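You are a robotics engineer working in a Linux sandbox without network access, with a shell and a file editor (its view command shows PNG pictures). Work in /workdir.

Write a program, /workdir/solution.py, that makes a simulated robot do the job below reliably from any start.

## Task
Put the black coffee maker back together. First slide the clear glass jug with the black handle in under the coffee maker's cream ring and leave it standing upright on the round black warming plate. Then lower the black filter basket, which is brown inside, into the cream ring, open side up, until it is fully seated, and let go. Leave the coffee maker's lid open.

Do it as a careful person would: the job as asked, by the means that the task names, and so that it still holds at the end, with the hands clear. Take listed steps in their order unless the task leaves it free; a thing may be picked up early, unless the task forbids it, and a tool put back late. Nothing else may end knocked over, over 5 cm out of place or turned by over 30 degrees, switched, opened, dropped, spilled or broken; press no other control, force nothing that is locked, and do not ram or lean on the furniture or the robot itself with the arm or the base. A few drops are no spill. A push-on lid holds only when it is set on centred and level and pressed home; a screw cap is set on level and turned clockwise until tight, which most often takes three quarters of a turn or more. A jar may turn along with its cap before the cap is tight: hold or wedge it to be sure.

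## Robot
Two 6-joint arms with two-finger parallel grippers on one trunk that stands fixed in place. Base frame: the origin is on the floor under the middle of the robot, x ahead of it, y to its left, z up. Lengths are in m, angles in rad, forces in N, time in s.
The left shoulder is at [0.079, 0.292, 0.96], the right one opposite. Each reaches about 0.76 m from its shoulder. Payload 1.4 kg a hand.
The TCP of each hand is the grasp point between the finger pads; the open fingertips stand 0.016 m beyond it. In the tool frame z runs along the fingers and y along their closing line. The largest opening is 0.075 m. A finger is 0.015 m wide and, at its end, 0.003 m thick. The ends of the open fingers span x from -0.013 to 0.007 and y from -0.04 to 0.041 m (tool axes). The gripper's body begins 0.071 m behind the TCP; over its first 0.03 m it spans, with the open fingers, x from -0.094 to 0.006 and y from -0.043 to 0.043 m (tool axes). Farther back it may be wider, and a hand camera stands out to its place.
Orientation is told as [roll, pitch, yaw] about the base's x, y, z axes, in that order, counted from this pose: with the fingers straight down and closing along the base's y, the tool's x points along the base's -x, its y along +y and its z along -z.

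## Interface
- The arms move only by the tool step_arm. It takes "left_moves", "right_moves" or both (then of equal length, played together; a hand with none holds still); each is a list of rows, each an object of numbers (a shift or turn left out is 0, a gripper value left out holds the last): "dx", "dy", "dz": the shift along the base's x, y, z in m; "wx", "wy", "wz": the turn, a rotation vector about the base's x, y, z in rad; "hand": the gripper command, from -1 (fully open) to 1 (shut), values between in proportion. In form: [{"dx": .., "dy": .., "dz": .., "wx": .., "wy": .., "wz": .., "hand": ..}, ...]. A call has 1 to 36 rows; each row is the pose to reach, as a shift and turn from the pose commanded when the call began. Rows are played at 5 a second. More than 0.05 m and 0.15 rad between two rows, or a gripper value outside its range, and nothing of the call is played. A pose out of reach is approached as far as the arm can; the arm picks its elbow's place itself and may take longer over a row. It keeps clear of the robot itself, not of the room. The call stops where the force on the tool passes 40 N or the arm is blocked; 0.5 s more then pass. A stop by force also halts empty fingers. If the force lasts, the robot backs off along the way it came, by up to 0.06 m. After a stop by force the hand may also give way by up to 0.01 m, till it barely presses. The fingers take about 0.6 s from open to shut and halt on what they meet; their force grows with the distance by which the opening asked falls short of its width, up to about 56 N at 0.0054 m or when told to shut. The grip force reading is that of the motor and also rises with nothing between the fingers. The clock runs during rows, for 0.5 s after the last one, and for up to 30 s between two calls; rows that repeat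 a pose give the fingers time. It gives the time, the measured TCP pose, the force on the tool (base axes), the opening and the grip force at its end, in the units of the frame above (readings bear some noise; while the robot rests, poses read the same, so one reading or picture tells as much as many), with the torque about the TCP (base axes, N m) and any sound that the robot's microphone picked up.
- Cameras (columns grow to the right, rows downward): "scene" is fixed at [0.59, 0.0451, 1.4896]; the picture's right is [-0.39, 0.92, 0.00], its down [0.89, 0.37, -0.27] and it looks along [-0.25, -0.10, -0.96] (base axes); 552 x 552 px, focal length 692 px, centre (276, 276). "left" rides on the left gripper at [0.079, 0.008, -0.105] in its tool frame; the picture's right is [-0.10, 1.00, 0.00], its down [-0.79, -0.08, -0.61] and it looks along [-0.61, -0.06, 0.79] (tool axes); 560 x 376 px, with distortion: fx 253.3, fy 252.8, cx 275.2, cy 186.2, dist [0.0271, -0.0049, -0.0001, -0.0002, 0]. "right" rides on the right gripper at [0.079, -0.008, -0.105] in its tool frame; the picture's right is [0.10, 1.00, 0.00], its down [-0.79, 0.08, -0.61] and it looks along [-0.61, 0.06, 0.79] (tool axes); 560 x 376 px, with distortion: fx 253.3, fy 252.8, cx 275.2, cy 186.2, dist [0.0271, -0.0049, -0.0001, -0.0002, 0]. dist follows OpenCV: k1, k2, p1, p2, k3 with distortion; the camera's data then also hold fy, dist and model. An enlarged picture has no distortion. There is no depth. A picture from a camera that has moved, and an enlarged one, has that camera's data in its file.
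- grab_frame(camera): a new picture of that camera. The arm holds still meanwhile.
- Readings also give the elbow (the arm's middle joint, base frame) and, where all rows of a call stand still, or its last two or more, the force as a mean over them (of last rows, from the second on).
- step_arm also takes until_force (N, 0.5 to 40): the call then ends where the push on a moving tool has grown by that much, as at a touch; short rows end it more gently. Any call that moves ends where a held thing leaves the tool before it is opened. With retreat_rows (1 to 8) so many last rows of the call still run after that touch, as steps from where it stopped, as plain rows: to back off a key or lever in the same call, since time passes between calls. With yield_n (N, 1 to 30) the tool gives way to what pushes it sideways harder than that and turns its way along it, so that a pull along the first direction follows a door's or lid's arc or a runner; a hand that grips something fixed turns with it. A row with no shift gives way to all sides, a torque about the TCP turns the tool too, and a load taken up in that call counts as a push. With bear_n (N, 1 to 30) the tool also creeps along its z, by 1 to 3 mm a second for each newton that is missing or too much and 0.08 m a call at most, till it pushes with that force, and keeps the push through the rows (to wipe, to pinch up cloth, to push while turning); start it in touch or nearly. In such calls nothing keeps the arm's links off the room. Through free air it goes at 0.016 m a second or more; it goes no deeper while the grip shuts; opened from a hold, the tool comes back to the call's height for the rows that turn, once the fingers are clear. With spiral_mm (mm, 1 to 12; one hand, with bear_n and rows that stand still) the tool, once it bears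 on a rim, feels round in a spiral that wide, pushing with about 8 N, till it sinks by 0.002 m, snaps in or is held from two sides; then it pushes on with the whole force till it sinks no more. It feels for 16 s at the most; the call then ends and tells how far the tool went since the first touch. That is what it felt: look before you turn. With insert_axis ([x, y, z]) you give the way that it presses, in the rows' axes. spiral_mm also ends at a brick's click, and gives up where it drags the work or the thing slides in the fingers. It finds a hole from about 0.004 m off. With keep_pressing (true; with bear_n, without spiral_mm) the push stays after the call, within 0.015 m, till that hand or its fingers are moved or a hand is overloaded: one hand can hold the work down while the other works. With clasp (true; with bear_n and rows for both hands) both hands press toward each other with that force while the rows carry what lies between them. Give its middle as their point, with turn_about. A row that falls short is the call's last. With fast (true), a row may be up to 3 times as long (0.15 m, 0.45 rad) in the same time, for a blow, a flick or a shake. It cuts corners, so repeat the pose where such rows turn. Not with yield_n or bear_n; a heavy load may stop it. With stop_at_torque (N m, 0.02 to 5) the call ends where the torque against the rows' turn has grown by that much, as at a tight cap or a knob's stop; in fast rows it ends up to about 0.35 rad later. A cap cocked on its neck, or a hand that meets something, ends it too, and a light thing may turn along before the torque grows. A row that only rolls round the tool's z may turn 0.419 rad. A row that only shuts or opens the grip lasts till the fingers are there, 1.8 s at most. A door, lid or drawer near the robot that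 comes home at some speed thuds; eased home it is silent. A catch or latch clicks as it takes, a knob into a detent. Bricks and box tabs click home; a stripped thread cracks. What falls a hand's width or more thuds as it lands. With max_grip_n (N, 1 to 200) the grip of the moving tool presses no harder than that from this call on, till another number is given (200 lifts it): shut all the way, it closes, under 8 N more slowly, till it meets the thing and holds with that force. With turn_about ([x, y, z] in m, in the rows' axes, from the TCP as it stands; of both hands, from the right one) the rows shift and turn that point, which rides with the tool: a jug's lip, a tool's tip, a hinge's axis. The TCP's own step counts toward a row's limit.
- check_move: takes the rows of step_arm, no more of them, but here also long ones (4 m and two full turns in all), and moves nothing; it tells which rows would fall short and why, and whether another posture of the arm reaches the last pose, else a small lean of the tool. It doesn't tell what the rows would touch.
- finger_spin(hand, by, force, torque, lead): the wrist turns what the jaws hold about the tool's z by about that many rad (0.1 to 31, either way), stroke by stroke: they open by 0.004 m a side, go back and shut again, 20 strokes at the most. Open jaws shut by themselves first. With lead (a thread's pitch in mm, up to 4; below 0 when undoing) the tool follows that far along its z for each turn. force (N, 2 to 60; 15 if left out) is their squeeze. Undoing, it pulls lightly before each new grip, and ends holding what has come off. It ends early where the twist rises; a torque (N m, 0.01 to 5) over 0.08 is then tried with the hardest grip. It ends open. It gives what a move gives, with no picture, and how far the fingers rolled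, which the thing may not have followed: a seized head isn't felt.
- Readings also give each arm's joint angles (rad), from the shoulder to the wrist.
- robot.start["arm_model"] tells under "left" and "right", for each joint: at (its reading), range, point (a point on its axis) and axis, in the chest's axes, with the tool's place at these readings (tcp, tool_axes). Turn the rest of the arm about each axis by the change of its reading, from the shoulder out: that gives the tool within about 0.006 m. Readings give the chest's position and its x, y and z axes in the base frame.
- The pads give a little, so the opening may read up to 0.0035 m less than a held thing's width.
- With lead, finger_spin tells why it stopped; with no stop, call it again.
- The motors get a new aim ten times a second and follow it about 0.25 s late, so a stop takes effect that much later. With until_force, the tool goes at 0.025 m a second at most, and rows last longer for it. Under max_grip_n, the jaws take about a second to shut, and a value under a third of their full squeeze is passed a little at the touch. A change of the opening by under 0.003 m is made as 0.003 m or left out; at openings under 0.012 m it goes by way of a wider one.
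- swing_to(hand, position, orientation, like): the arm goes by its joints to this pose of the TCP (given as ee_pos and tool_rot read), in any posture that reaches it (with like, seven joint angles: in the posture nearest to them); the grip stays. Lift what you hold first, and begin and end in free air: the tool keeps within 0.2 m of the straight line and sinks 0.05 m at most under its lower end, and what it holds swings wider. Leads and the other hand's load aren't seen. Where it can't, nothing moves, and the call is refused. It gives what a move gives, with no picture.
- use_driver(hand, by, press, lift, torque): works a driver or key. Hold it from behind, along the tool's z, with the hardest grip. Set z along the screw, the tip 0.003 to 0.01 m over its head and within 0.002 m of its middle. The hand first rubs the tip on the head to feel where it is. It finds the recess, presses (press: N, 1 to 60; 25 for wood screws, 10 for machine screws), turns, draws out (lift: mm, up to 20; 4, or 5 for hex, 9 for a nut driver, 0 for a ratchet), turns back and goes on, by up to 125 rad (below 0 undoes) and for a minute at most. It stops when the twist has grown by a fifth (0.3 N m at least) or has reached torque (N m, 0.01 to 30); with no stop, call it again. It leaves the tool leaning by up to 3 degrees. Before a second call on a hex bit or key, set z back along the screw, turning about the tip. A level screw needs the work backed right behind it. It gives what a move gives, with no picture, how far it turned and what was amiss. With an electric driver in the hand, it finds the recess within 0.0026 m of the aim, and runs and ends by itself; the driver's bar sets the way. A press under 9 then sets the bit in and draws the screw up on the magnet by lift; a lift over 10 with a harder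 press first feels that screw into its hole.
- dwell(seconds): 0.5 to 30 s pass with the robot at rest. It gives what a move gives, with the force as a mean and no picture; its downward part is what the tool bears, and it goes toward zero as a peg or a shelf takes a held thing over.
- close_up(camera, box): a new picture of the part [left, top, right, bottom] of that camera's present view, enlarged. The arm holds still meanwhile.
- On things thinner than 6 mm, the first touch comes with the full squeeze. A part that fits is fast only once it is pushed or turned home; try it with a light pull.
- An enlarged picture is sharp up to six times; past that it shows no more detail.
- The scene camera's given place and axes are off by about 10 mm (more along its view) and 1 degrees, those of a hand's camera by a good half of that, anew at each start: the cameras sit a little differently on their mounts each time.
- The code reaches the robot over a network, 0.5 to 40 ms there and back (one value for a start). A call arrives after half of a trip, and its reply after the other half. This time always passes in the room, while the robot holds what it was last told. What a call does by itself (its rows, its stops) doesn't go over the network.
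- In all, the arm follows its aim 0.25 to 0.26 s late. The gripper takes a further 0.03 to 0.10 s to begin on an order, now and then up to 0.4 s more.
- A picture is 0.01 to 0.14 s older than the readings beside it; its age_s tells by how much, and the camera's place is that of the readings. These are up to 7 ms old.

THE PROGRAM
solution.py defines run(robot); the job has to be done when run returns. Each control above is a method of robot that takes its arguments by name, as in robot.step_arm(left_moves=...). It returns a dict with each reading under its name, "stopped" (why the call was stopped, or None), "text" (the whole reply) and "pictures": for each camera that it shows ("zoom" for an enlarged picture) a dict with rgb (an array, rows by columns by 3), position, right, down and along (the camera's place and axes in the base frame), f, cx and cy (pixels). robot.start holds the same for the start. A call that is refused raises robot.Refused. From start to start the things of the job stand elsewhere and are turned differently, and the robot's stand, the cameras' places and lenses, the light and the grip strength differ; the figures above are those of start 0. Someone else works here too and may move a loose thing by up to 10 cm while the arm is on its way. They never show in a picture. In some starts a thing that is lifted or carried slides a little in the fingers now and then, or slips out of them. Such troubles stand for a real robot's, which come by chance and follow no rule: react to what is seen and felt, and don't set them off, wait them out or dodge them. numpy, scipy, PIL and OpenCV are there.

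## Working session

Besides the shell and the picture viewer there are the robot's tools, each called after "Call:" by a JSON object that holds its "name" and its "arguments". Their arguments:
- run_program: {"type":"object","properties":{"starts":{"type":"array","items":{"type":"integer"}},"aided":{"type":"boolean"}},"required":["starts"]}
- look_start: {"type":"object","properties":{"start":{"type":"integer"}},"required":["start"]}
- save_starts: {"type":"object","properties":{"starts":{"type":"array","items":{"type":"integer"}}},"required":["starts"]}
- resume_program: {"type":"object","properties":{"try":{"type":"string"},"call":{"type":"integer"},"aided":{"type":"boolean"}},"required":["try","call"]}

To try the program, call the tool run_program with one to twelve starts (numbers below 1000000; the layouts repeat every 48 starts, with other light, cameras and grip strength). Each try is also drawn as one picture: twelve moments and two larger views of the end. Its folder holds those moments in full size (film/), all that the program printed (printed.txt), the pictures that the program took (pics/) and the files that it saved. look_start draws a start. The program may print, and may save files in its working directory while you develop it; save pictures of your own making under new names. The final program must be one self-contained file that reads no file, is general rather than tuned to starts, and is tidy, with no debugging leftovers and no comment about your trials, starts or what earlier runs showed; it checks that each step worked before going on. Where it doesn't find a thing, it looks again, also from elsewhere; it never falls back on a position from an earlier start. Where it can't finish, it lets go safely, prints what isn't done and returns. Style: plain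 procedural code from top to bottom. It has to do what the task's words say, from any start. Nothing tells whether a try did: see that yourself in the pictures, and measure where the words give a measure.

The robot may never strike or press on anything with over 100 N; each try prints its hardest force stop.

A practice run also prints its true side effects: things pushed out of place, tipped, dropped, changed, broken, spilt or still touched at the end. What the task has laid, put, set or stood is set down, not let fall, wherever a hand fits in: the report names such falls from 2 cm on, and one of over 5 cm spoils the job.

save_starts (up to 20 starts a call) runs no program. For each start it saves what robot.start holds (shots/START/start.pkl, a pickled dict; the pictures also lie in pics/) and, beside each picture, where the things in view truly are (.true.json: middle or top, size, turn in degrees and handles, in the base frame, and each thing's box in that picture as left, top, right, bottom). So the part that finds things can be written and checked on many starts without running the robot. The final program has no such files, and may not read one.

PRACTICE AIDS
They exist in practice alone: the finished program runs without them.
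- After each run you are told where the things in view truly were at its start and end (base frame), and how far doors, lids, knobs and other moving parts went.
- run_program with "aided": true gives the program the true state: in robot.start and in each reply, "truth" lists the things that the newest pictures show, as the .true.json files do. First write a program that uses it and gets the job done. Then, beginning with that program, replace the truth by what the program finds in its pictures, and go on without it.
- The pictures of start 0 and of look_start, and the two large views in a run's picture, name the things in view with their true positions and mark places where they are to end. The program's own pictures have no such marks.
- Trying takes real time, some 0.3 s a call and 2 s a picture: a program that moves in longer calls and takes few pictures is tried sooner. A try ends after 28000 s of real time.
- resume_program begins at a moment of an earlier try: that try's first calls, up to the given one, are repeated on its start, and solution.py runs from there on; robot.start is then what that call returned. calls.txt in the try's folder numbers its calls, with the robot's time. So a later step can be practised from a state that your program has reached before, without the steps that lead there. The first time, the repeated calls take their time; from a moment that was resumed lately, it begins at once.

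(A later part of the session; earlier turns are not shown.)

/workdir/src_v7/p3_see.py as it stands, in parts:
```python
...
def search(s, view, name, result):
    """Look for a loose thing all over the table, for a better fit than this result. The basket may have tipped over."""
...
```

Call:
{"name": "run_program", "arguments": {"starts": [96,97,98,99,100,101,102,103,104,105,106,107]}}

```text
start 96: the program ran to its end; ended at 264 s after 166 calls; force stops 0; side effects: none; picture: runs/032_start96/film.png
truly, at the start (base frame, m): coffee jug middle [0.421, -0.201, 0.547], turned -135.0 degrees; warming plate top [0.556, 0.168, 0.449], turned -115.0 degrees; filter basket middle [0.5, -0.035, 0.526], turned 143.0 degrees; basket holder top [0.556, 0.168, 0.603], turned -115.0 degrees; coffee maker switch middle [0.478, 0.204, 0.639], turned to 0.0 degrees (shut 0.0, open 50.0); coffee maker lid middle [0.713, 0.094, 0.819], turned to 100.0 degrees (shut 0.0, open 100.0); radiator valve middle [0.584, -0.357, 0.668], turned to 0.0 degrees (shut 0.0, open 250.0); coffee maker middle [0.592, 0.151, 0.561], turned -115.0 degrees
truly, at the end (base frame, m): coffee jug middle [0.537, 0.152, 0.517], turned -150.0 degrees; filter basket middle [0.548, 0.175, 0.65], turned 151.0 degrees; basket holder top [0.556, 0.168, 0.603], turned -115.0 degrees; coffee maker switch middle [0.478, 0.204, 0.639], turned to 0.0 degrees (shut 0.0, open 50.0); radiator valve middle [0.584, -0.357, 0.668], turned to 0.0 degrees (shut 0.0, open 250.0); high side table middle [0.453, -0.099, 0.239], turned -135.0 degrees; coffee maker lid middle [0.713, 0.094, 0.819], turned to 100.0 degrees (shut 0.0, open 100.0); coffee maker middle [0.592, 0.151, 0.561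], turned -115.0 degrees; low side table middle [0.594, 0.17, 0.209], turned -135.0 degrees
truly, parts that move: coffee maker switch turns from 0 (shut) to 50 (open) degrees: 0 at the start, 0 to 0 on the way, 0 at the end; coffee maker lid turns from 0 (shut) to 100 (open) degrees: 100 at the start, 100 to 100 on the way, 100 at the end; radiator valve turns from 0 (shut) to 250 (open) degrees: 0 at the start, 0 to 0 on the way, 0 at the end
Done.

start 97: the program ran to its end; ended at 261 s after 154 calls; force stops 0; side effects: none; picture: runs/032_start97/film.png
truly, at the start (base frame, m): coffee jug middle [0.421, -0.201, 0.547], turned -135.0 degrees; warming plate top [0.556, 0.168, 0.449], turned -115.0 degrees; filter basket middle [0.476, -0.014, 0.526], turned 140.0 degrees; basket holder top [0.556, 0.168, 0.603], turned -115.0 degrees; coffee maker switch middle [0.478, 0.204, 0.639], turned to 0.0 degrees (shut 0.0, open 50.0); coffee maker lid middle [0.713, 0.094, 0.819], turned to 100.0 degrees (shut 0.0, open 100.0); radiator valve middle [0.584, -0.357, 0.668], turned to 0.0 degrees (shut 0.0, open 250.0); coffee maker middle [0.592, 0.151, 0.561], turned -115.0 degrees; high side table middle [0.453, -0.099, 0.239], turned -135.0 degrees
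truly, at the end (base frame, m): coffee jug middle [0.538, 0.153, 0.517], turned -145.0 degrees; filter basket middle [0.545, 0.176, 0.65], turned 151.0 degrees; basket holder top [0.556, 0.168, 0.603], turned -115.0 degrees; coffee maker switch middle [0.478, 0.204, 0.639], turned to 0.0 degrees (shut 0.0, open 50.0); radiator valve middle [0.584, -0.357, 0.668], turned to 0.0 degrees (shut 0.0, open 250.0); high side table middle [0.453, -0.099, 0.239], turned -135.0 degrees; coffee maker lid middle [0.713, 0.094, 0.819], turned to 100.0 degrees (shut 0.0, open 100.0); coffee maker middle [0.592, 0.151, 0.561], turned -115.0 degrees; low side table middle [0.594, 0.17, 0.209], turned -135.0 degrees
truly, parts that move: coffee maker switch turns from 0 (shut) to 50 (open) degrees: 0 at the start, 0 to 0 on the way, 0 at the end; coffee maker lid turns from 0 (shut) to 100 (open) degrees: 100 at the start, 100 to 100 on the way, 100 at the end; radiator valve turns from 0 (shut) to 250 (open) degrees: 0 at the start, 0 to 0 on the way, 0 at the end
Done.

start 98: the program ran to its end; ended at 272 s after 169 calls; force stops 0; side effects: none; picture: runs/032_start98/film.png
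truly, at the start (base frame, m): coffee jug middle [0.457, -0.165, 0.547], turned -135.0 degrees; warming plate top [0.591, 0.203, 0.449], turned -115.0 degrees; filter basket middle [0.416, -0.004, 0.526], turned -138.0 degrees; basket holder top [0.591, 0.203, 0.603], turned -115.0 degrees; coffee maker switch middle [0.514, 0.239, 0.639], turned to 0.0 degrees (shut 0.0, open 50.0); radiator valve middle [0.619, -0.322, 0.668], turned to 0.0 degrees (shut 0.0, open 250.0); coffee maker lid middle [0.748, 0.13, 0.819], turned to 100.0 degrees (shut 0.0, open 100.0); high side table middle [0.488, -0.064, 0.239], turned -135.0 degrees; coffee maker middle [0.628, 0.186, 0.561], turned -115.0 degrees
truly, at the end (base frame, m): coffee jug middle [0.571, 0.193, 0.517], turned -161.0 degrees; filter basket middle [0.582, 0.209, 0.65], turned 153.0 degrees; coffee maker switch middle [0.514, 0.239, 0.639], turned to 0.0 degrees (shut 0.0, open 50.0); radiator valve middle [0.619, -0.322, 0.668], turned to 0.0 degrees (shut 0.0, open 250.0); high side table middle [0.488, -0.064, 0.239], turned -135.0 degrees; coffee maker lid middle [0.748, 0.13, 0.819], turned to 100.0 degrees (shut 0.0, open 100.0); coffee maker middle [0.628, 0.186, 0.561], turned -115.0 degrees; low side table middle [0.629, 0.205, 0.209], turned -135.0 degrees
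truly, parts that move: coffee maker switch turns from 0 (shut) to 50 (open) degrees: 0 at the start, 0 to 0 on the way, 0 at the end; radiator valve turns from 0 (shut) to 250 (open) degrees: 0 at the start, 0 to 0 on the way, 0 at the end; coffee maker lid turns from 0 (shut) to 100 (open) degrees: 100 at the start, 100 to 100 on the way, 100 at the end
Setback: the jug is not where it was
Done.

start 99: the program ran to its end; ended at 250 s after 159 calls; force stops 0; side effects: none; picture: runs/032_start99/film.png
truly, at the start (base frame, m): coffee jug middle [0.518, -0.184, 0.547], turned 42.0 degrees; warming plate top [0.591, 0.203, 0.449], turned -115.0 degrees; filter basket middle [0.416, -0.006, 0.526], turned 132.0 degrees; basket holder top [0.591, 0.203, 0.603], turned -115.0 degrees; coffee maker switch middle [0.514, 0.239, 0.639], turned to 0.0 degrees (shut 0.0, open 50.0); coffee maker lid middle [0.748, 0.13, 0.819], turned to 100.0 degrees (shut 0.0, open 100.0); radiator valve middle [0.619, -0.322, 0.668], turned to 0.0 degrees (shut 0.0, open 250.0); coffee maker middle [0.628, 0.186, 0.561], turned -115.0 degrees; high side table middle [0.488, -0.064, 0.239], turned -135.0 degrees
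truly, at the end (base frame, m): coffee jug middle [0.571, 0.191, 0.517], turned -156.0 degrees; filter basket middle [0.581, 0.208, 0.65], turned 155.0 degrees; basket holder top [0.591, 0.203, 0.603], turned -115.0 degrees; coffee maker switch middle [0.514, 0.239, 0.639], turned to 0.0 degrees (shut 0.0, open 50.0); radiator valve middle [0.619, -0.322, 0.668], turned to 0.0 degrees (shut 0.0, open 250.0); high side table middle [0.488, -0.064, 0.239], turned -135.0 degrees; coffee maker lid middle [0.748, 0.13, 0.819], turned to 100.0 degrees (shut 0.0, open 100.0); coffee maker middle [0.628, 0.186, 0.561], turned -115.0 degrees; low side table middle [0.629, 0.205, 0.209], turned -135.0 degrees
truly, parts that move: coffee maker switch turns from 0 (shut) to 50 (open) degrees: 0 at the start, 0 to 0 on the way, 0 at the end; coffee maker lid turns from 0 (shut) to 100 (open) degrees: 100 at the start, 100 to 100 on the way, 100 at the end; radiator valve turns from 0 (shut) to 250 (open) degrees: 0 at the start, 0 to 0 on the way, 0 at the end
Done.

start 100: the program ran to its end; ended at 253 s after 155 calls; force stops 0; side effects: none; picture: runs/032_start100/film.png
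truly, at the start (base frame, m): coffee jug middle [0.54, -0.155, 0.547], turned 41.0 degrees; warming plate top [0.556, 0.168, 0.449], turned -115.0 degrees; filter basket middle [0.421, -0.046, 0.526], turned 47.0 degrees; basket holder top [0.556, 0.168, 0.603], turned -115.0 degrees; coffee maker switch middle [0.478, 0.204, 0.639], turned to 0.0 degrees (shut 0.0, open 50.0); radiator valve middle [0.584, -0.357, 0.668], turned to 0.0 degrees (shut 0.0, open 250.0); coffee maker lid middle [0.713, 0.094, 0.819], turned to 100.0 degrees (shut 0.0, open 100.0)
truly, at the end (base frame, m): coffee jug middle [0.54, 0.15, 0.517], turned -145.0 degrees; filter basket middle [0.545, 0.173, 0.65], turned 155.0 degrees; coffee maker switch middle [0.478, 0.204, 0.639], turned to 0.0 degrees (shut 0.0, open 50.0); radiator valve middle [0.584, -0.357, 0.668], turned to 0.0 degrees (shut 0.0, open 250.0); high side table middle [0.453, -0.099, 0.239], turned -135.0 degrees; coffee maker lid middle [0.713, 0.094, 0.819], turned to 100.0 degrees (shut 0.0, open 100.0); coffee maker middle [0.592, 0.151, 0.561], turned -115.0 degrees; low side table middle [0.594, 0.17, 0.209], turned -135.0 degrees
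truly, parts that move: coffee maker switch turns from 0 (shut) to 50 (open) degrees: 0 at the start, 0 to 0 on the way, 0 at the end; radiator valve turns from 0 (shut) to 250 (open) degrees: 0 at the start, 0 to 0 on the way, 0 at the end; coffee maker lid turns from 0 (shut) to 100 (open) degrees: 100 at the start, 100 to 100 on the way, 100 at the end
Done.

start 101: the program ran to its end; ended at 267 s after 161 calls; force stops 0; side effects: none; picture: runs/032_start101/film.png
truly, at the start (base frame, m): coffee jug middle [0.397, -0.196, 0.547], turned -47.0 degrees; warming plate top [0.556, 0.168, 0.449], turned -115.0 degrees; filter basket middle [0.481, -0.024, 0.526], turned 133.0 degrees; basket holder top [0.556, 0.168, 0.603], turned -115.0 degrees; coffee maker switch middle [0.478, 0.204, 0.639], turned to 0.0 degrees (shut 0.0, open 50.0); coffee maker lid middle [0.713, 0.094, 0.819], turned to 100.0 degrees (shut 0.0, open 100.0); radiator valve middle [0.584, -0.357, 0.668], turned to 0.0 degrees (shut 0.0, open 250.0)
truly, at the end (base frame, m): coffee jug middle [0.547, 0.186, 0.517], turned 119.0 degrees; filter basket middle [0.546, 0.176, 0.65], turned 153.0 degrees; basket holder top [0.556, 0.168, 0.603], turned -115.0 degrees; coffee maker switch middle [0.478, 0.204, 0.639], turned to 0.0 degrees (shut 0.0, open 50.0); radiator valve middle [0.584, -0.357, 0.668], turned to 0.0 degrees (shut 0.0, open 250.0); high side table middle [0.453, -0.099, 0.239], turned -135.0 degrees; coffee maker lid middle [0.713, 0.094, 0.819], turned to 100.0 degrees (shut 0.0, open 100.0); coffee maker middle [0.592, 0.151, 0.561], turned -115.0 degrees; low side table middle [0.594, 0.17, 0.209], turned -135.0 degrees
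truly, parts that move: coffee maker switch turns from 0 (shut) to 50 (open) degrees: 0 at the start, 0 to 0 on the way, 0 at the end; coffee maker lid turns from 0 (shut) to 100 (open) degrees: 100 at the start, 100 to 100 on the way, 100 at the end; radiator valve turns from 0 (shut) to 250 (open) degrees: 0 at the start, 0 to 0 on the way, 0 at the end
Done.

start 102: the program ran to its end; ended at 337 s after 193 calls; force stops 0; side effects: none; picture: runs/032_start102/film.png
truly, at the start (base frame, m): coffee jug middle [0.514, -0.266, 0.547], turned -119.0 degrees; warming plate top [0.556, 0.097, 0.449], turned -115.0 degrees; filter basket middle [0.4, -0.103, 0.526], turned -131.0 degrees; basket holder top [0.556, 0.097, 0.603], turned -115.0 degrees; coffee maker switch middle [0.478, 0.133, 0.639], turned to 0.0 degrees (shut 0.0, open 50.0); floor cloth middle [0.305, -0.743, 0.695], its own corners [[0.4, -0.563, 0.656], [0.125, -0.838, 0.658], [0.222, -0.936, 0.706], [0.497, -0.659, 0.706]], 84% lying open; radiator valve middle [0.584, -0.428, 0.668], turned to 0.0 degrees (shut 0.0, open 250.0); coffee maker lid middle [0.713, 0.024, 0.819], turned to 100.0 degrees (shut 0.0, open 100.0); coffee maker middle [0.592, 0.08, 0.561], turned -115.0 degrees
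truly, at the end (base frame, m): coffee jug middle [0.536, 0.084, 0.517], turned -155.0 degrees; filter basket middle [0.544, 0.104, 0.65], turned 155.0 degrees; coffee maker switch middle [0.478, 0.133, 0.639], turned to 0.0 degrees (shut 0.0, open 50.0); high side table middle [0.453, -0.17, 0.239], turned -135.0 degrees; radiator valve middle [0.584, -0.428, 0.668], turned to 0.0 degrees (shut 0.0, open 250.0); coffee maker lid middle [0.713, 0.024, 0.819], turned to 100.0 degrees (shut 0.0, open 100.0); coffee maker middle [0.592, 0.08, 0.561], turned -115.0 degrees; low side table middle [0.594, 0.099, 0.209], turned -135.0 degrees
truly, parts that move: coffee maker switch turns from 0 (shut) to 50 (open) degrees: 0 at the start, 0 to 0 on the way, 0 at the end; radiator valve turns from 0 (shut) to 250 (open) degrees: 0 at the start, 0 to 0 on the way, 0 at the end; coffee maker lid turns from 0 (shut) to 100 (open) degrees: 100 at the start, 100 to 100 on the way, 100 at the end
Setback: the basket is not where it was
Setback: the basket is not where it was
Done.

start 103: the program ran to its end; ended at 306 s after 172 calls; force stops 0; side effects: none; picture: runs/032_start103/film.png
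truly, at the start (base frame, m): coffee jug middle [0.522, -0.175, 0.547], turned 41.0 degrees; warming plate top [0.556, 0.168, 0.449], turned -115.0 degrees; filter basket middle [0.416, -0.021, 0.526], turned 138.0 degrees; basket holder top [0.556, 0.168, 0.603], turned -115.0 degrees; coffee maker switch middle [0.478, 0.204, 0.639], turned to 0.0 degrees (shut 0.0, open 50.0); radiator valve middle [0.584, -0.357, 0.668], turned to 0.0 degrees (shut 0.0, open 250.0); coffee maker lid middle [0.713, 0.094, 0.819], turned to 100.0 degrees (shut 0.0, open 100.0); high side table middle [0.453, -0.099, 0.239], turned -135.0 degrees; coffee maker middle [0.592, 0.151, 0.561], turned -115.0 degrees
truly, at the end (base frame, m): coffee jug middle [0.54, 0.151, 0.517], turned -145.0 degrees; filter basket middle [0.545, 0.174, 0.65], turned 156.0 degrees; coffee maker switch middle [0.478, 0.204, 0.639], turned to 0.0 degrees (shut 0.0, open 50.0); radiator valve middle [0.584, -0.357, 0.668], turned to 0.0 degrees (shut 0.0, open 250.0); high side table middle [0.453, -0.099, 0.239], turned -135.0 degrees; coffee maker lid middle [0.713, 0.094, 0.819], turned to 100.0 degrees (shut 0.0, open 100.0); coffee maker middle [0.592, 0.151, 0.561], turned -115.0 degrees; low side table middle [0.594, 0.17, 0.209], turned -135.0 degrees
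truly, parts that move: coffee maker switch turns from 0 (shut) to 50 (open) degrees: 0 at the start, 0 to 0 on the way, 0 at the end; radiator valve turns from 0 (shut) to 250 (open) degrees: 0 at the start, 0 to 0 on the way, 0 at the end; coffee maker lid turns from 0 (shut) to 100 (open) degrees: 100 at the start, 100 to 100 on the way, 100 at the end
Setback: the basket is not seen where it was
Setback: the jug is not where it was
Done.

start 104: the program ran to its end; ended at 261 s after 159 calls; force stops 0; side effects: none; picture: runs/032_start104/film.png
truly, at the start (base frame, m): coffee jug middle [0.484, -0.195, 0.547], turned 45.0 degrees; warming plate top [0.556, 0.168, 0.449], turned -115.0 degrees; filter basket middle [0.455, -0.025, 0.526], turned -135.0 degrees; basket holder top [0.556, 0.168, 0.603], turned -115.0 degrees; coffee maker switch middle [0.478, 0.204, 0.639], turned to 0.0 degrees (shut 0.0, open 50.0); radiator valve middle [0.584, -0.357, 0.668], turned to 0.0 degrees (shut 0.0, open 250.0); coffee maker lid middle [0.713, 0.094, 0.819], turned to 100.0 degrees (shut 0.0, open 100.0)
truly, at the end (base frame, m): coffee jug middle [0.538, 0.152, 0.517], turned -145.0 degrees; filter basket middle [0.545, 0.173, 0.65], turned 154.0 degrees; basket holder top [0.556, 0.168, 0.603], turned -115.0 degrees; coffee maker switch middle [0.478, 0.204, 0.639], turned to 0.0 degrees (shut 0.0, open 50.0); radiator valve middle [0.584, -0.357, 0.668], turned to 0.0 degrees (shut 0.0, open 250.0); high side table middle [0.453, -0.099, 0.239], turned -135.0 degrees; coffee maker lid middle [0.713, 0.094, 0.819], turned to 100.0 degrees (shut 0.0, open 100.0); coffee maker middle [0.592, 0.151, 0.561], turned -115.0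 degrees; low side table middle [0.594, 0.17, 0.209], turned -135.0 degrees
truly, parts that move: coffee maker switch turns from 0 (shut) to 50 (open) degrees: 0 at the start, 0 to 0 on the way, 0 at the end; radiator valve turns from 0 (shut) to 250 (open) degrees: 0 at the start, 0 to 0 on the way, 0 at the end; coffee maker lid turns from 0 (shut) to 100 (open) degrees: 100 at the start, 100 to 100 on the way, 100 at the end
Done.

start 105: the program ran to its end; ended at 266 s after 156 calls; force stops 0; side effects: none; picture: runs/032_start105/film.png
truly, at the start (base frame, m): coffee jug middle [0.476, -0.221, 0.547], turned 56.0 degrees; warming plate top [0.556, 0.168, 0.449], turned -115.0 degrees; filter basket middle [0.399, -0.062, 0.526], turned 52.0 degrees; basket holder top [0.556, 0.168, 0.603], turned -115.0 degrees; coffee maker switch middle [0.478, 0.204, 0.639], turned to 0.0 degrees (shut 0.0, open 50.0); radiator valve middle [0.584, -0.357, 0.668], turned to 0.0 degrees (shut 0.0, open 250.0); coffee maker lid middle [0.713, 0.094, 0.819], turned to 100.0 degrees (shut 0.0, open 100.0); high side table middle [0.453, -0.099, 0.239], turned -135.0 degrees; coffee maker middle [0.592, 0.151, 0.561], turned -115.0 degrees
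truly, at the end (base frame, m): coffee jug middle [0.538, 0.155, 0.517], turned -144.0 degrees; filter basket middle [0.545, 0.174, 0.65], turned 152.0 degrees; coffee maker switch middle [0.478, 0.204, 0.639], turned to 0.0 degrees (shut 0.0, open 50.0); radiator valve middle [0.584, -0.357, 0.668], turned to 0.0 degrees (shut 0.0, open 250.0); high side table middle [0.453, -0.099, 0.239], turned -135.0 degrees; coffee maker lid middle [0.713, 0.094, 0.819], turned to 100.0 degrees (shut 0.0, open 100.0); coffee maker middle [0.592, 0.151, 0.561], turned -115.0 degrees; low side table middle [0.594, 0.17, 0.209], turned -135.0 degrees
truly, parts that move: coffee maker switch turns from 0 (shut) to 50 (open) degrees: 0 at the start, 0 to 0 on the way, 0 at the end; radiator valve turns from 0 (shut) to 250 (open) degrees: 0 at the start, 0 to 0 on the way, 0 at the end; coffee maker lid turns from 0 (shut) to 100 (open) degrees: 100 at the start, 100 to 100 on the way, 100 at the end
Done.

start 106: the program ran to its end; ended at 306 s after 174 calls; force stops 0; side effects: none; picture: runs/032_start106/film.png
truly, at the start (base frame, m): coffee jug middle [0.543, -0.167, 0.547], turned 30.0 degrees; warming plate top [0.556, 0.168, 0.449], turned -115.0 degrees; filter basket middle [0.455, -0.025, 0.526], turned -135.0 degrees; basket holder top [0.556, 0.168, 0.603], turned -115.0 degrees; floor cloth middle [0.305, -0.672, 0.695], its own corners [[0.4, -0.492, 0.656], [0.125, -0.768, 0.658], [0.222, -0.865, 0.706], [0.497, -0.588, 0.706]], 84% lying open; coffee maker switch middle [0.478, 0.204, 0.639], turned to 0.0 degrees (shut 0.0, open 50.0); radiator valve middle [0.584, -0.357, 0.668], turned to 0.0 degrees (shut 0.0, open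 250.0); coffee maker lid middle [0.713, 0.094, 0.819], turned to 100.0 degrees (shut 0.0, open 100.0); coffee maker middle [0.592, 0.151, 0.561], turned -115.0 degrees
truly, at the end (base frame, m): coffee jug middle [0.539, 0.15, 0.517], turned -134.0 degrees; filter basket middle [0.542, 0.174, 0.65], turned 155.0 degrees; basket holder top [0.556, 0.168, 0.603], turned -115.0 degrees; coffee maker switch middle [0.478, 0.204, 0.639], turned to 0.0 degrees (shut 0.0, open 50.0); radiator valve middle [0.584, -0.357, 0.668], turned to 0.0 degrees (shut 0.0, open 250.0); high side table middle [0.453, -0.099, 0.239], turned -135.0 degrees; coffee maker lid middle [0.713, 0.094, 0.819], turned to 100.0 degrees (shut 0.0, open 100.0); coffee maker middle [0.592, 0.151, 0.561], turned -115.0 degrees; low side table middle [0.594, 0.17, 0.209], turned -135.0 degrees
truly, parts that move: coffee maker switch turns from 0 (shut) to 50 (open) degrees: 0 at the start, 0 to 0 on the way, 0 at the end; radiator valve turns from 0 (shut) to 250 (open) degrees: 0 at the start, 0 to 0 on the way, 0 at the end; coffee maker lid turns from 0 (shut) to 100 (open) degrees: 100 at the start, 100 to 100 on the way, 100 at the end
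Setback: the basket is not seen where it was
Done.

start 107: the program ran to its end; ended at 304 s after 176 calls; force stops 0; side effects: none; picture: runs/032_start107/film.png
truly, at the start (base frame, m): coffee jug middle [0.603, -0.176, 0.547], turned -48.0 degrees; warming plate top [0.627, 0.168, 0.449], turned -115.0 degrees; filter basket middle [0.526, -0.025, 0.526], turned -135.0 degrees; basket holder top [0.627, 0.168, 0.603], turned -115.0 degrees; floor cloth middle [0.376, -0.672, 0.695], its own corners [[0.471, -0.492, 0.656], [0.195, -0.768, 0.658], [0.293, -0.865, 0.706], [0.568, -0.588, 0.706]], 84% lying open; coffee maker switch middle [0.549, 0.204, 0.639], turned to 0.0 degrees (shut 0.0, open 50.0); jar candle middle [0.403, -0.771, 0.857], turned -135.0 degrees; coffee maker lid middle [0.784, 0.094, 0.819], turned to 100.0 degrees (shut 0.0, open 100.0); radiator valve middle [0.654, -0.357, 0.668], turned to 0.0 degrees (shut 0.0, open 250.0); coffee maker middle [0.663, 0.151, 0.561], turned -115.0 degrees
truly, at the end (base frame, m): coffee jug middle [0.606, 0.16, 0.517], turned -161.0 degrees; filter basket middle [0.615, 0.173, 0.65], turned 155.0 degrees; coffee maker switch middle [0.549, 0.204, 0.639], turned to 0.0 degrees (shut 0.0, open 50.0); radiator valve middle [0.654, -0.357, 0.668], turned to 0.0 degrees (shut 0.0, open 250.0); high side table middle [0.523, -0.099, 0.239], turned -135.0 degrees; coffee maker middle [0.663, 0.151, 0.561], turned -115.0 degrees; coffee maker lid middle [0.784, 0.094, 0.819], turned to 100.0 degrees (shut 0.0, open 100.0); low side table middle [0.665, 0.17, 0.209], turned -135.0 degrees
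truly, parts that move: coffee maker switch turns from 0 (shut) to 50 (open) degrees: 0 at the start, 0 to 0 on the way, 0 at the end; coffee maker lid turns from 0 (shut) to 100 (open) degrees: 100 at the start, 100 to 100 on the way, 100 at the end; radiator valve turns from 0 (shut) to 250 (open) degrees: 0 at the start, 0 to 0 on the way, 0 at the end
Setback: the jug is not where it was
Done.
```

```bash
cd /workdir; ls runs/032_start96; cat > dev/offs.py <<'E'
import sys,re,math
# reads the report text on stdin
txt=sys.stdin.read()
for blk in re.split(r'(?m)^start ',txt)[1:]:
    n=blk.split(':')[0]
    P=[float(v) for v in re.search(r'warming plate top \[([^\]]*)\]',blk).group(1).split(',')]
    end=blk[blk.index('truly, at the end'):]
    out=[]
    for name,r,z in (('coffee jug',0.0235,0.517),('filter basket',0.016,0.65)):
        m=re.search(name+r' middle \[([^\]]*)\], turned (\S+)',end)
        p=[float(v) for v in m.group(1).split(',')];a=math.radians(float(m.group(2)))
        out.append('%s off %.1f mm dz %.0f mm'%(name,1e3*math.hypot(p[0]-r*math.cos(a)-P[0],p[1]-r*math.sin(a)-P[1]),1e3*(p[2]-z)))
    print(n,*out,sep=' | ')
E
cat runs/032_start96/printed.txt; ls runs/032_start96/film
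```

```text
calls.txt
film
film.png
pics
printed.txt
solution.py
Done.
00_0s.png
01_35s.png
02_46s.png
03_65s.png
04_87s.png
05_106s.png
06_120s.png
07_152s.png
08_174s.png
09_209s.png
10_235s.png
11_264s.png
```

View /workdir/runs/032_start102/film.png

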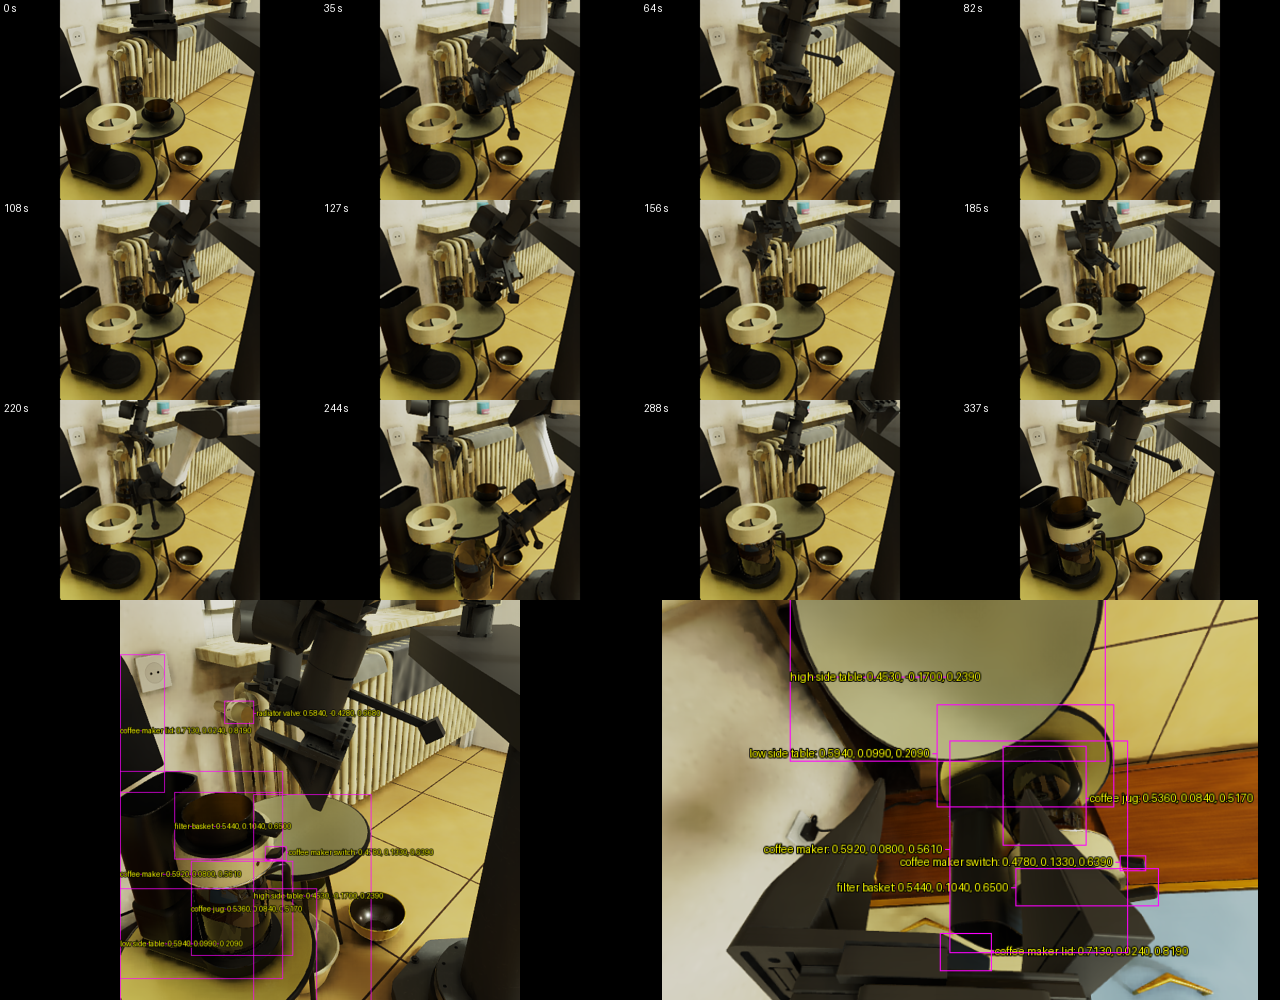

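Call:
{"name": "run_program", "arguments": {"starts": [36,37,38,39,40,41,42,43,44,45,46,47]}}

```text
start 36: the program ran to its end; ended at 264 s after 168 calls; force stops 0; side effects: none; picture: runs/033_start36/film.png
truly, at the start (base frame, m): coffee jug middle [0.492, -0.201, 0.547], turned -135.0 degrees; warming plate top [0.627, 0.168, 0.449], turned -115.0 degrees; filter basket middle [0.562, -0.028, 0.526], turned 135.0 degrees; basket holder top [0.627, 0.168, 0.603], turned -115.0 degrees; coffee maker switch middle [0.549, 0.204, 0.639], turned to 0.0 degrees (shut 0.0, open 50.0); radiator valve middle [0.654, -0.357, 0.668], turned to 0.0 degrees (shut 0.0, open 250.0); coffee maker lid middle [0.784, 0.094, 0.819], turned to 100.0 degrees (shut 0.0, open 100.0)
truly, at the end (base frame, m): coffee jug middle [0.606, 0.158, 0.517], turned -160.0 degrees; filter basket middle [0.616, 0.174, 0.65], turned 150.0 degrees; basket holder top [0.627, 0.168, 0.603], turned -115.0 degrees; coffee maker switch middle [0.549, 0.204, 0.639], turned to 0.0 degrees (shut 0.0, open 50.0); radiator valve middle [0.654, -0.357, 0.668], turned to 0.0 degrees (shut 0.0, open 250.0); high side table middle [0.523, -0.099, 0.239], turned -135.0 degrees; coffee maker middle [0.663, 0.151, 0.561], turned -115.0 degrees; coffee maker lid middle [0.784, 0.094, 0.819], turned to 100.0 degrees (shut 0.0, open 100.0); low side table middle [0.665, 0.17, 0.209], turned -135.0 degrees
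truly, parts that move: coffee maker switch turns from 0 (shut) to 50 (open) degrees: 0 at the start, 0 to 0 on the way, 0 at the end; radiator valve turns from 0 (shut) to 250 (open) degrees: 0 at the start, 0 to 0 on the way, 0 at the end; coffee maker lid turns from 0 (shut) to 100 (open) degrees: 100 at the start, 100 to 100 on the way, 100 at the end
Setback: the basket is not where it was
Done.

start 37: the program ran to its end; ended at 334 s after 189 calls; force stops 0; side effects: none; picture: runs/033_start37/film.png
truly, at the start (base frame, m): coffee jug middle [0.386, -0.236, 0.547], turned -135.0 degrees; warming plate top [0.521, 0.132, 0.449], turned -115.0 degrees; filter basket middle [0.341, -0.065, 0.526], turned -137.0 degrees; basket holder top [0.521, 0.132, 0.603], turned -115.0 degrees; coffee maker switch middle [0.443, 0.168, 0.639], turned to 0.0 degrees (shut 0.0, open 50.0); radiator valve middle [0.548, -0.393, 0.668], turned to 0.0 degrees (shut 0.0, open 250.0); coffee maker lid middle [0.678, 0.059, 0.819], turned to 100.0 degrees (shut 0.0, open 100.0); high side table middle [0.417, -0.134, 0.239], turned -135.0 degrees; coffee maker middle [0.557, 0.115, 0.561], turned -115.0 degrees
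truly, at the end (base frame, m): coffee jug middle [0.512, 0.155, 0.517], turned 115.0 degrees; filter basket middle [0.51, 0.138, 0.65], turned 155.0 degrees; basket holder top [0.521, 0.132, 0.603], turned -115.0 degrees; coffee maker switch middle [0.443, 0.168, 0.639], turned to 0.0 degrees (shut 0.0, open 50.0); radiator valve middle [0.548, -0.393, 0.668], turned to 0.0 degrees (shut 0.0, open 250.0); high side table middle [0.417, -0.134, 0.239], turned -135.0 degrees; coffee maker lid middle [0.678, 0.059, 0.819], turned to 100.0 degrees (shut 0.0, open 100.0); coffee maker middle [0.557, 0.115, 0.561], turned -115.0 degrees; low side table middle [0.559, 0.134, 0.209], turned -135.0 degrees
truly, parts that move: coffee maker switch turns from 0 (shut) to 50 (open) degrees: 0 at the start, 0 to 0 on the way, 0 at the end; radiator valve turns from 0 (shut) to 250 (open) degrees: 0 at the start, 0 to 0 on the way, 0 at the end; coffee maker lid turns from 0 (shut) to 100 (open) degrees: 100 at the start, 100 to 100 on the way, 100 at the end
Setback: the jug is not where it was
Setback: the jug has slid in the fingers
Done.

start 38: the program ran to its end; ended at 200 s after 130 calls; force stops 0; side effects: none; picture: runs/033_start38/film.png
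truly, at the start (base frame, m): coffee jug middle [0.471, -0.224, 0.547], turned -125.0 degrees; warming plate top [0.556, 0.168, 0.449], turned -115.0 degrees; filter basket middle [0.455, -0.025, 0.526], turned -135.0 degrees; basket holder top [0.556, 0.168, 0.603], turned -115.0 degrees; coffee maker switch middle [0.478, 0.204, 0.639], turned to 0.0 degrees (shut 0.0, open 50.0); coffee maker lid middle [0.713, 0.094, 0.819], turned to 100.0 degrees (shut 0.0, open 100.0); radiator valve middle [0.584, -0.357, 0.668], turned to 0.0 degrees (shut 0.0, open 250.0); high side table middle [0.453, -0.099, 0.239], turned -135.0 degrees
truly, at the end (base frame, m): coffee jug middle [0.541, 0.153, 0.517], turned -135.0 degrees; filter basket middle [0.545, 0.174, 0.65], turned 152.0 degrees; coffee maker switch middle [0.478, 0.204, 0.639], turned to 0.0 degrees (shut 0.0, open 50.0); radiator valve middle [0.584, -0.357, 0.668], turned to 0.0 degrees (shut 0.0, open 250.0); high side table middle [0.453, -0.099, 0.239], turned -135.0 degrees; coffee maker lid middle [0.713, 0.094, 0.819], turned to 100.0 degrees (shut 0.0, open 100.0); coffee maker middle [0.592, 0.151, 0.561], turned -115.0 degrees; low side table middle [0.594, 0.17, 0.209], turned -135.0 degrees
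truly, parts that move: coffee maker switch turns from 0 (shut) to 50 (open) degrees: 0 at the start, 0 to 0 on the way, 0 at the end; coffee maker lid turns from 0 (shut) to 100 (open) degrees: 100 at the start, 100 to 100 on the way, 100 at the end; radiator valve turns from 0 (shut) to 250 (open) degrees: 0 at the start, 0 to 0 on the way, 0 at the end
Done.

start 39: the program ran to its end; ended at 265 s after 165 calls; force stops 0; side effects: none; picture: runs/033_start39/film.png
truly, at the start (base frame, m): coffee jug middle [0.568, -0.13, 0.547], turned 37.0 degrees; warming plate top [0.591, 0.203, 0.449], turned -115.0 degrees; filter basket middle [0.491, 0.01, 0.526], turned -135.0 degrees; basket holder top [0.591, 0.203, 0.603], turned -115.0 degrees; coffee maker switch middle [0.514, 0.239, 0.639], turned to 0.0 degrees (shut 0.0, open 50.0); coffee maker lid middle [0.748, 0.13, 0.819], turned to 100.0 degrees (shut 0.0, open 100.0); radiator valve middle [0.619, -0.322, 0.668], turned to 0.0 degrees (shut 0.0, open 250.0)
truly, at the end (base frame, m): coffee jug middle [0.571, 0.191, 0.517], turned -155.0 degrees; filter basket middle [0.584, 0.212, 0.65], turned 146.0 degrees; basket holder top [0.591, 0.203, 0.603], turned -115.0 degrees; coffee maker switch middle [0.514, 0.239, 0.639], turned to 0.0 degrees (shut 0.0, open 50.0); radiator valve middle [0.619, -0.322, 0.668], turned to 0.0 degrees (shut 0.0, open 250.0); high side table middle [0.488, -0.064, 0.239], turned -135.0 degrees; coffee maker middle [0.628, 0.186, 0.561], turned -115.0 degrees; coffee maker lid middle [0.748, 0.13, 0.819], turned to 100.0 degrees (shut 0.0, open 100.0); low side table middle [0.629, 0.205, 0.209], turned -135.0 degrees
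truly, parts that move: coffee maker switch turns from 0 (shut) to 50 (open) degrees: 0 at the start, 0 to 0 on the way, 0 at the end; coffee maker lid turns from 0 (shut) to 100 (open) degrees: 100 at the start, 100 to 100 on the way, 100 at the end; radiator valve turns from 0 (shut) to 250 (open) degrees: 0 at the start, 0 to 0 on the way, 0 at the end
Done.

start 40: the program ran to its end; ended at 255 s after 160 calls; force stops 0; side effects: none; picture: runs/033_start40/film.png
truly, at the start (base frame, m): coffee jug middle [0.501, -0.186, 0.547], turned 45.0 degrees; warming plate top [0.591, 0.203, 0.449], turned -115.0 degrees; filter basket middle [0.491, 0.01, 0.526], turned -135.0 degrees; basket holder top [0.591, 0.203, 0.603], turned -115.0 degrees; coffee maker switch middle [0.514, 0.239, 0.639], turned to 0.0 degrees (shut 0.0, open 50.0); radiator valve middle [0.619, -0.322, 0.668], turned to 0.0 degrees (shut 0.0, open 250.0); coffee maker lid middle [0.748, 0.13, 0.819], turned to 100.0 degrees (shut 0.0, open 100.0); high side table middle [0.488, -0.064, 0.239], turned -135.0 degrees
truly, at the end (base frame, m): coffee jug middle [0.57, 0.19, 0.517], turned -156.0 degrees; filter basket middle [0.578, 0.207, 0.65], turned 165.0 degrees; basket holder top [0.591, 0.203, 0.603], turned -115.0 degrees; coffee maker switch middle [0.514, 0.239, 0.639], turned to 0.0 degrees (shut 0.0, open 50.0); radiator valve middle [0.619, -0.322, 0.668], turned to 0.0 degrees (shut 0.0, open 250.0); high side table middle [0.488, -0.064, 0.239], turned -135.0 degrees; coffee maker lid middle [0.748, 0.13, 0.819], turned to 100.0 degrees (shut 0.0, open 100.0); coffee maker middle [0.628, 0.186, 0.561], turned -115.0 degrees; low side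 table middle [0.629, 0.205, 0.209], turned -135.0 degrees
truly, parts that move: coffee maker switch turns from 0 (shut) to 50 (open) degrees: 0 at the start, 0 to 0 on the way, 0 at the end; radiator valve turns from 0 (shut) to 250 (open) degrees: 0 at the start, 0 to 0 on the way, 0 at the end; coffee maker lid turns from 0 (shut) to 100 (open) degrees: 100 at the start, 100 to 100 on the way, 100 at the end
Done.

start 41: the program ran to its end; ended at 246 s after 144 calls; force stops 0; side effects: none; picture: runs/033_start41/film.png
truly, at the start (base frame, m): coffee jug middle [0.474, -0.292, 0.547], turned -129.0 degrees; warming plate top [0.556, 0.097, 0.449], turned -115.0 degrees; filter basket middle [0.406, -0.112, 0.526], turned -42.0 degrees; basket holder top [0.556, 0.097, 0.603], turned -115.0 degrees; radiator valve middle [0.584, -0.428, 0.668], turned to 0.0 degrees (shut 0.0, open 250.0); coffee maker switch middle [0.478, 0.133, 0.639], turned to 0.0 degrees (shut 0.0, open 50.0); coffee maker lid middle [0.713, 0.024, 0.819], turned to 100.0 degrees (shut 0.0, open 100.0); high side table middle [0.453, -0.17, 0.239], turned -135.0 degrees
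truly, at the end (base frame, m): coffee jug middle [0.539, 0.081, 0.517], turned -140.0 degrees; filter basket middle [0.543, 0.104, 0.65], turned 155.0 degrees; coffee maker switch middle [0.478, 0.133, 0.639], turned to 0.0 degrees (shut 0.0, open 50.0); high side table middle [0.453, -0.17, 0.239], turned -135.0 degrees; radiator valve middle [0.584, -0.428, 0.668], turned to 0.0 degrees (shut 0.0, open 250.0); coffee maker lid middle [0.713, 0.024, 0.819], turned to 100.0 degrees (shut 0.0, open 100.0); coffee maker middle [0.592, 0.08, 0.561], turned -115.0 degrees; low side table middle [0.594, 0.099, 0.209], turned -135.0 degrees
truly, parts that move: radiator valve turns from 0 (shut) to 250 (open) degrees: 0 at the start, 0 to 0 on the way, 0 at the end; coffee maker switch turns from 0 (shut) to 50 (open) degrees: 0 at the start, 0 to 0 on the way, 0 at the end; coffee maker lid turns from 0 (shut) to 100 (open) degrees: 100 at the start, 100 to 100 on the way, 100 at the end
Setback: the basket is not where it was
Done.

start 42: the program ran to its end; ended at 222 s after 141 calls; force stops 0; side effects: none; picture: runs/033_start42/film.png
truly, at the start (base frame, m): coffee jug middle [0.471, -0.29, 0.547], turned -136.0 degrees; warming plate top [0.556, 0.097, 0.449], turned -115.0 degrees; filter basket middle [0.455, -0.096, 0.526], turned -135.0 degrees; basket holder top [0.556, 0.097, 0.603], turned -115.0 degrees; coffee maker switch middle [0.478, 0.133, 0.639], turned to 0.0 degrees (shut 0.0, open 50.0); radiator valve middle [0.584, -0.428, 0.668], turned to 0.0 degrees (shut 0.0, open 250.0); coffee maker lid middle [0.713, 0.024, 0.819], turned to 100.0 degrees (shut 0.0, open 100.0)
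truly, at the end (base frame, m): coffee jug middle [0.54, 0.081, 0.517], turned -141.0 degrees; filter basket middle [0.544, 0.105, 0.65], turned 155.0 degrees; basket holder top [0.556, 0.097, 0.603], turned -115.0 degrees; coffee maker switch middle [0.478, 0.133, 0.639], turned to 0.0 degrees (shut 0.0, open 50.0); high side table middle [0.453, -0.17, 0.239], turned -135.0 degrees; radiator valve middle [0.584, -0.428, 0.668], turned to 0.0 degrees (shut 0.0, open 250.0); coffee maker lid middle [0.713, 0.024, 0.819], turned to 100.0 degrees (shut 0.0, open 100.0); coffee maker middle [0.592, 0.08, 0.561], turned -115.0 degrees; low side table middle [0.594, 0.099, 0.209], turned -135.0 degrees
truly, parts that move: coffee maker switch turns from 0 (shut) to 50 (open) degrees: 0 at the start, 0 to 0 on the way, 0 at the end; radiator valve turns from 0 (shut) to 250 (open) degrees: 0 at the start, 0 to 0 on the way, 0 at the end; coffee maker lid turns from 0 (shut) to 100 (open) degrees: 100 at the start, 100 to 100 on the way, 100 at the end
Done.

start 43: the program ran to its end; ended at 265 s after 167 calls; force stops 0; side effects: none; picture: runs/033_start43/film.png
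truly, at the start (base frame, m): coffee jug middle [0.505, -0.259, 0.547], turned 53.0 degrees; warming plate top [0.591, 0.132, 0.449], turned -115.0 degrees; filter basket middle [0.491, -0.061, 0.526], turned -135.0 degrees; basket holder top [0.591, 0.132, 0.603], turned -115.0 degrees; coffee maker switch middle [0.514, 0.168, 0.639], turned to 0.0 degrees (shut 0.0, open 50.0); coffee maker lid middle [0.748, 0.059, 0.819], turned to 100.0 degrees (shut 0.0, open 100.0); radiator valve middle [0.619, -0.393, 0.668], turned to 0.0 degrees (shut 0.0, open 250.0)
truly, at the end (base frame, m): coffee jug middle [0.57, 0.12, 0.517], turned -156.0 degrees; filter basket middle [0.581, 0.139, 0.65], turned 150.0 degrees; basket holder top [0.591, 0.132, 0.603], turned -115.0 degrees; coffee maker switch middle [0.514, 0.168, 0.639], turned to 0.0 degrees (shut 0.0, open 50.0); high side table middle [0.488, -0.134, 0.239], turned -135.0 degrees; radiator valve middle [0.619, -0.393, 0.668], turned to 0.0 degrees (shut 0.0, open 250.0); coffee maker lid middle [0.748, 0.059, 0.819], turned to 100.0 degrees (shut 0.0, open 100.0); coffee maker middle [0.628, 0.115, 0.561], turned -115.0 degrees; low side table middle [0.629, 0.134, 0.209], turned -135.0 degrees
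truly, parts that move: coffee maker switch turns from 0 (shut) to 50 (open) degrees: 0 at the start, 0 to 0 on the way, 0 at the end; coffee maker lid turns from 0 (shut) to 100 (open) degrees: 100 at the start, 100 to 100 on the way, 100 at the end; radiator valve turns from 0 (shut) to 250 (open) degrees: 0 at the start, 0 to 0 on the way, 0 at the end
Done.

start 44: the program ran to its end; ended at 287 s after 172 calls; force stops 0; side effects: none; picture: runs/033_start44/film.png
truly, at the start (base frame, m): coffee jug middle [0.43, -0.257, 0.547], turned -119.0 degrees; warming plate top [0.521, 0.132, 0.449], turned -115.0 degrees; filter basket middle [0.42, -0.061, 0.526], turned -135.0 degrees; basket holder top [0.521, 0.132, 0.603], turned -115.0 degrees; coffee maker switch middle [0.443, 0.168, 0.639], turned to 0.0 degrees (shut 0.0, open 50.0); coffee maker lid middle [0.678, 0.059, 0.819], turned to 100.0 degrees (shut 0.0, open 100.0); radiator valve middle [0.548, -0.393, 0.668], turned to 0.0 degrees (shut 0.0, open 250.0); coffee maker middle [0.557, 0.115, 0.561], turned -115.0 degrees
truly, at the end (base frame, m): coffee jug middle [0.513, 0.153, 0.517], turned 115.0 degrees; filter basket middle [0.51, 0.138, 0.65], turned 161.0 degrees; coffee maker switch middle [0.443, 0.168, 0.639], turned to 0.0 degrees (shut 0.0, open 50.0); radiator valve middle [0.548, -0.393, 0.668], turned to 0.0 degrees (shut 0.0, open 250.0); high side table middle [0.417, -0.134, 0.239], turned -135.0 degrees; coffee maker lid middle [0.678, 0.059, 0.819], turned to 100.0 degrees (shut 0.0, open 100.0); coffee maker middle [0.557, 0.115, 0.561], turned -115.0 degrees; low side table middle [0.559, 0.134, 0.209], turned -135.0 degrees
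truly, parts that move: coffee maker switch turns from 0 (shut) to 50 (open) degrees: 0 at the start, 0 to 0 on the way, 0 at the end; coffee maker lid turns from 0 (shut) to 100 (open) degrees: 100 at the start, 100 to 100 on the way, 100 at the end; radiator valve turns from 0 (shut) to 250 (open) degrees: 0 at the start, 0 to 0 on the way, 0 at the end
Done.

start 45: the program ran to its end; ended at 286 s after 168 calls; force stops 0; side effects: none; picture: runs/033_start45/film.png
truly, at the start (base frame, m): coffee jug middle [0.472, -0.226, 0.547], turned 46.0 degrees; warming plate top [0.556, 0.168, 0.449], turned -115.0 degrees; filter basket middle [0.428, -0.032, 0.526], turned 123.0 degrees; basket holder top [0.556, 0.168, 0.603], turned -115.0 degrees; radiator valve middle [0.584, -0.357, 0.668], turned to 0.0 degrees (shut 0.0, open 250.0); coffee maker switch middle [0.478, 0.204, 0.639], turned to 0.0 degrees (shut 0.0, open 50.0); coffee maker lid middle [0.713, 0.094, 0.819], turned to 100.0 degrees (shut 0.0, open 100.0); high side table middle [0.453, -0.099, 0.239], turned -135.0 degrees
truly, at the end (base frame, m): coffee jug middle [0.538, 0.153, 0.517], turned -145.0 degrees; filter basket middle [0.545, 0.174, 0.65], turned 157.0 degrees; basket holder top [0.556, 0.168, 0.603], turned -115.0 degrees; coffee maker switch middle [0.478, 0.204, 0.639], turned to 0.0 degrees (shut 0.0, open 50.0); radiator valve middle [0.584, -0.357, 0.668], turned to 0.0 degrees (shut 0.0, open 250.0); high side table middle [0.453, -0.099, 0.239], turned -135.0 degrees; coffee maker lid middle [0.713, 0.094, 0.819], turned to 100.0 degrees (shut 0.0, open 100.0); coffee maker middle [0.592, 0.151, 0.561], turned -115.0 degrees; low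 side table middle [0.594, 0.17, 0.209], turned -135.0 degrees
truly, parts that move: radiator valve turns from 0 (shut) to 250 (open) degrees: 0 at the start, 0 to 0 on the way, 0 at the end; coffee maker switch turns from 0 (shut) to 50 (open) degrees: 0 at the start, 0 to 0 on the way, 0 at the end; coffee maker lid turns from 0 (shut) to 100 (open) degrees: 100 at the start, 100 to 100 on the way, 100 at the end
Setback: the basket is not seen where it was
Done.

start 46: the program ran to its end; ended at 278 s after 167 calls; force stops 0; side effects: none; picture: runs/033_start46/film.png
truly, at the start (base frame, m): coffee jug middle [0.446, -0.261, 0.547], turned 42.0 degrees; warming plate top [0.521, 0.132, 0.449], turned -115.0 degrees; filter basket middle [0.42, -0.061, 0.526], turned -135.0 degrees; basket holder top [0.521, 0.132, 0.603], turned -115.0 degrees; coffee maker switch middle [0.443, 0.168, 0.639], turned to 0.0 degrees (shut 0.0, open 50.0); coffee maker lid middle [0.678, 0.059, 0.819], turned to 100.0 degrees (shut 0.0, open 100.0); radiator valve middle [0.548, -0.393, 0.668], turned to 0.0 degrees (shut 0.0, open 250.0); high side table middle [0.417, -0.134, 0.239], turned -135.0 degrees; coffee maker middle [0.557, 0.115, 0.561], turned -115.0 degrees
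truly, at the end (base frame, m): coffee jug middle [0.51, 0.153, 0.517], turned 120.0 degrees; filter basket middle [0.509, 0.138, 0.65], turned 154.0 degrees; coffee maker switch middle [0.443, 0.168, 0.639], turned to 0.0 degrees (shut 0.0, open 50.0); radiator valve middle [0.548, -0.393, 0.668], turned to 0.0 degrees (shut 0.0, open 250.0); high side table middle [0.417, -0.134, 0.239], turned -135.0 degrees; coffee maker lid middle [0.678, 0.059, 0.819], turned to 100.0 degrees (shut 0.0, open 100.0); coffee maker middle [0.557, 0.115, 0.561], turned -115.0 degrees; low side table middle [0.559, 0.134, 0.209], turned -135.0 degrees
truly, parts that move: coffee maker switch turns from 0 (shut) to 50 (open) degrees: 0 at the start, 0 to 0 on the way, 0 at the end; coffee maker lid turns from 0 (shut) to 100 (open) degrees: 100 at the start, 100 to 100 on the way, 100 at the end; radiator valve turns from 0 (shut) to 250 (open) degrees: 0 at the start, 0 to 0 on the way, 0 at the end
Setback: the basket is not where it was
Done.

start 47: the program ran to its end; ended at 374 s after 220 calls; force stops 0; side effects: none; picture: runs/033_start47/film.png
truly, at the start (base frame, m): coffee jug middle [0.372, -0.155, 0.547], turned -132.0 degrees; warming plate top [0.591, 0.132, 0.449], turned -115.0 degrees; filter basket middle [0.534, -0.072, 0.526], turned -39.0 degrees; basket holder top [0.591, 0.132, 0.603], turned -115.0 degrees; coffee maker switch middle [0.514, 0.168, 0.639], turned to 0.0 degrees (shut 0.0, open 50.0); coffee maker lid middle [0.748, 0.059, 0.819], turned to 100.0 degrees (shut 0.0, open 100.0); radiator valve middle [0.619, -0.393, 0.668], turned to 0.0 degrees (shut 0.0, open 250.0); coffee maker middle [0.628, 0.115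, 0.561], turned -115.0 degrees
truly, at the end (base frame, m): coffee jug middle [0.571, 0.117, 0.517], turned -156.0 degrees; filter basket middle [0.581, 0.143, 0.65], turned 146.0 degrees; coffee maker switch middle [0.514, 0.168, 0.639], turned to 0.0 degrees (shut 0.0, open 50.0); high side table middle [0.488, -0.134, 0.239], turned -135.0 degrees; radiator valve middle [0.619, -0.393, 0.668], turned to 0.0 degrees (shut 0.0, open 250.0); coffee maker middle [0.628, 0.115, 0.561], turned -115.0 degrees; coffee maker lid middle [0.748, 0.059, 0.819], turned to 100.0 degrees (shut 0.0, open 100.0); low side table middle [0.629, 0.134, 0.209], turned -135.0 degrees
truly, parts that move: coffee maker switch turns from 0 (shut) to 50 (open) degrees: 0 at the start, 0 to 0 on the way, 0 at the end; coffee maker lid turns from 0 (shut) to 100 (open) degrees: 100 at the start, 100 to 100 on the way, 100 at the end; radiator valve turns from 0 (shut) to 250 (open) degrees: 0 at the start, 0 to 0 on the way, 0 at the end
Setback: stopped in row 8 (right hand): the held thing left the tool; the commanded pose is now the measured one
Setback: the jug is not where it was
Done.
```

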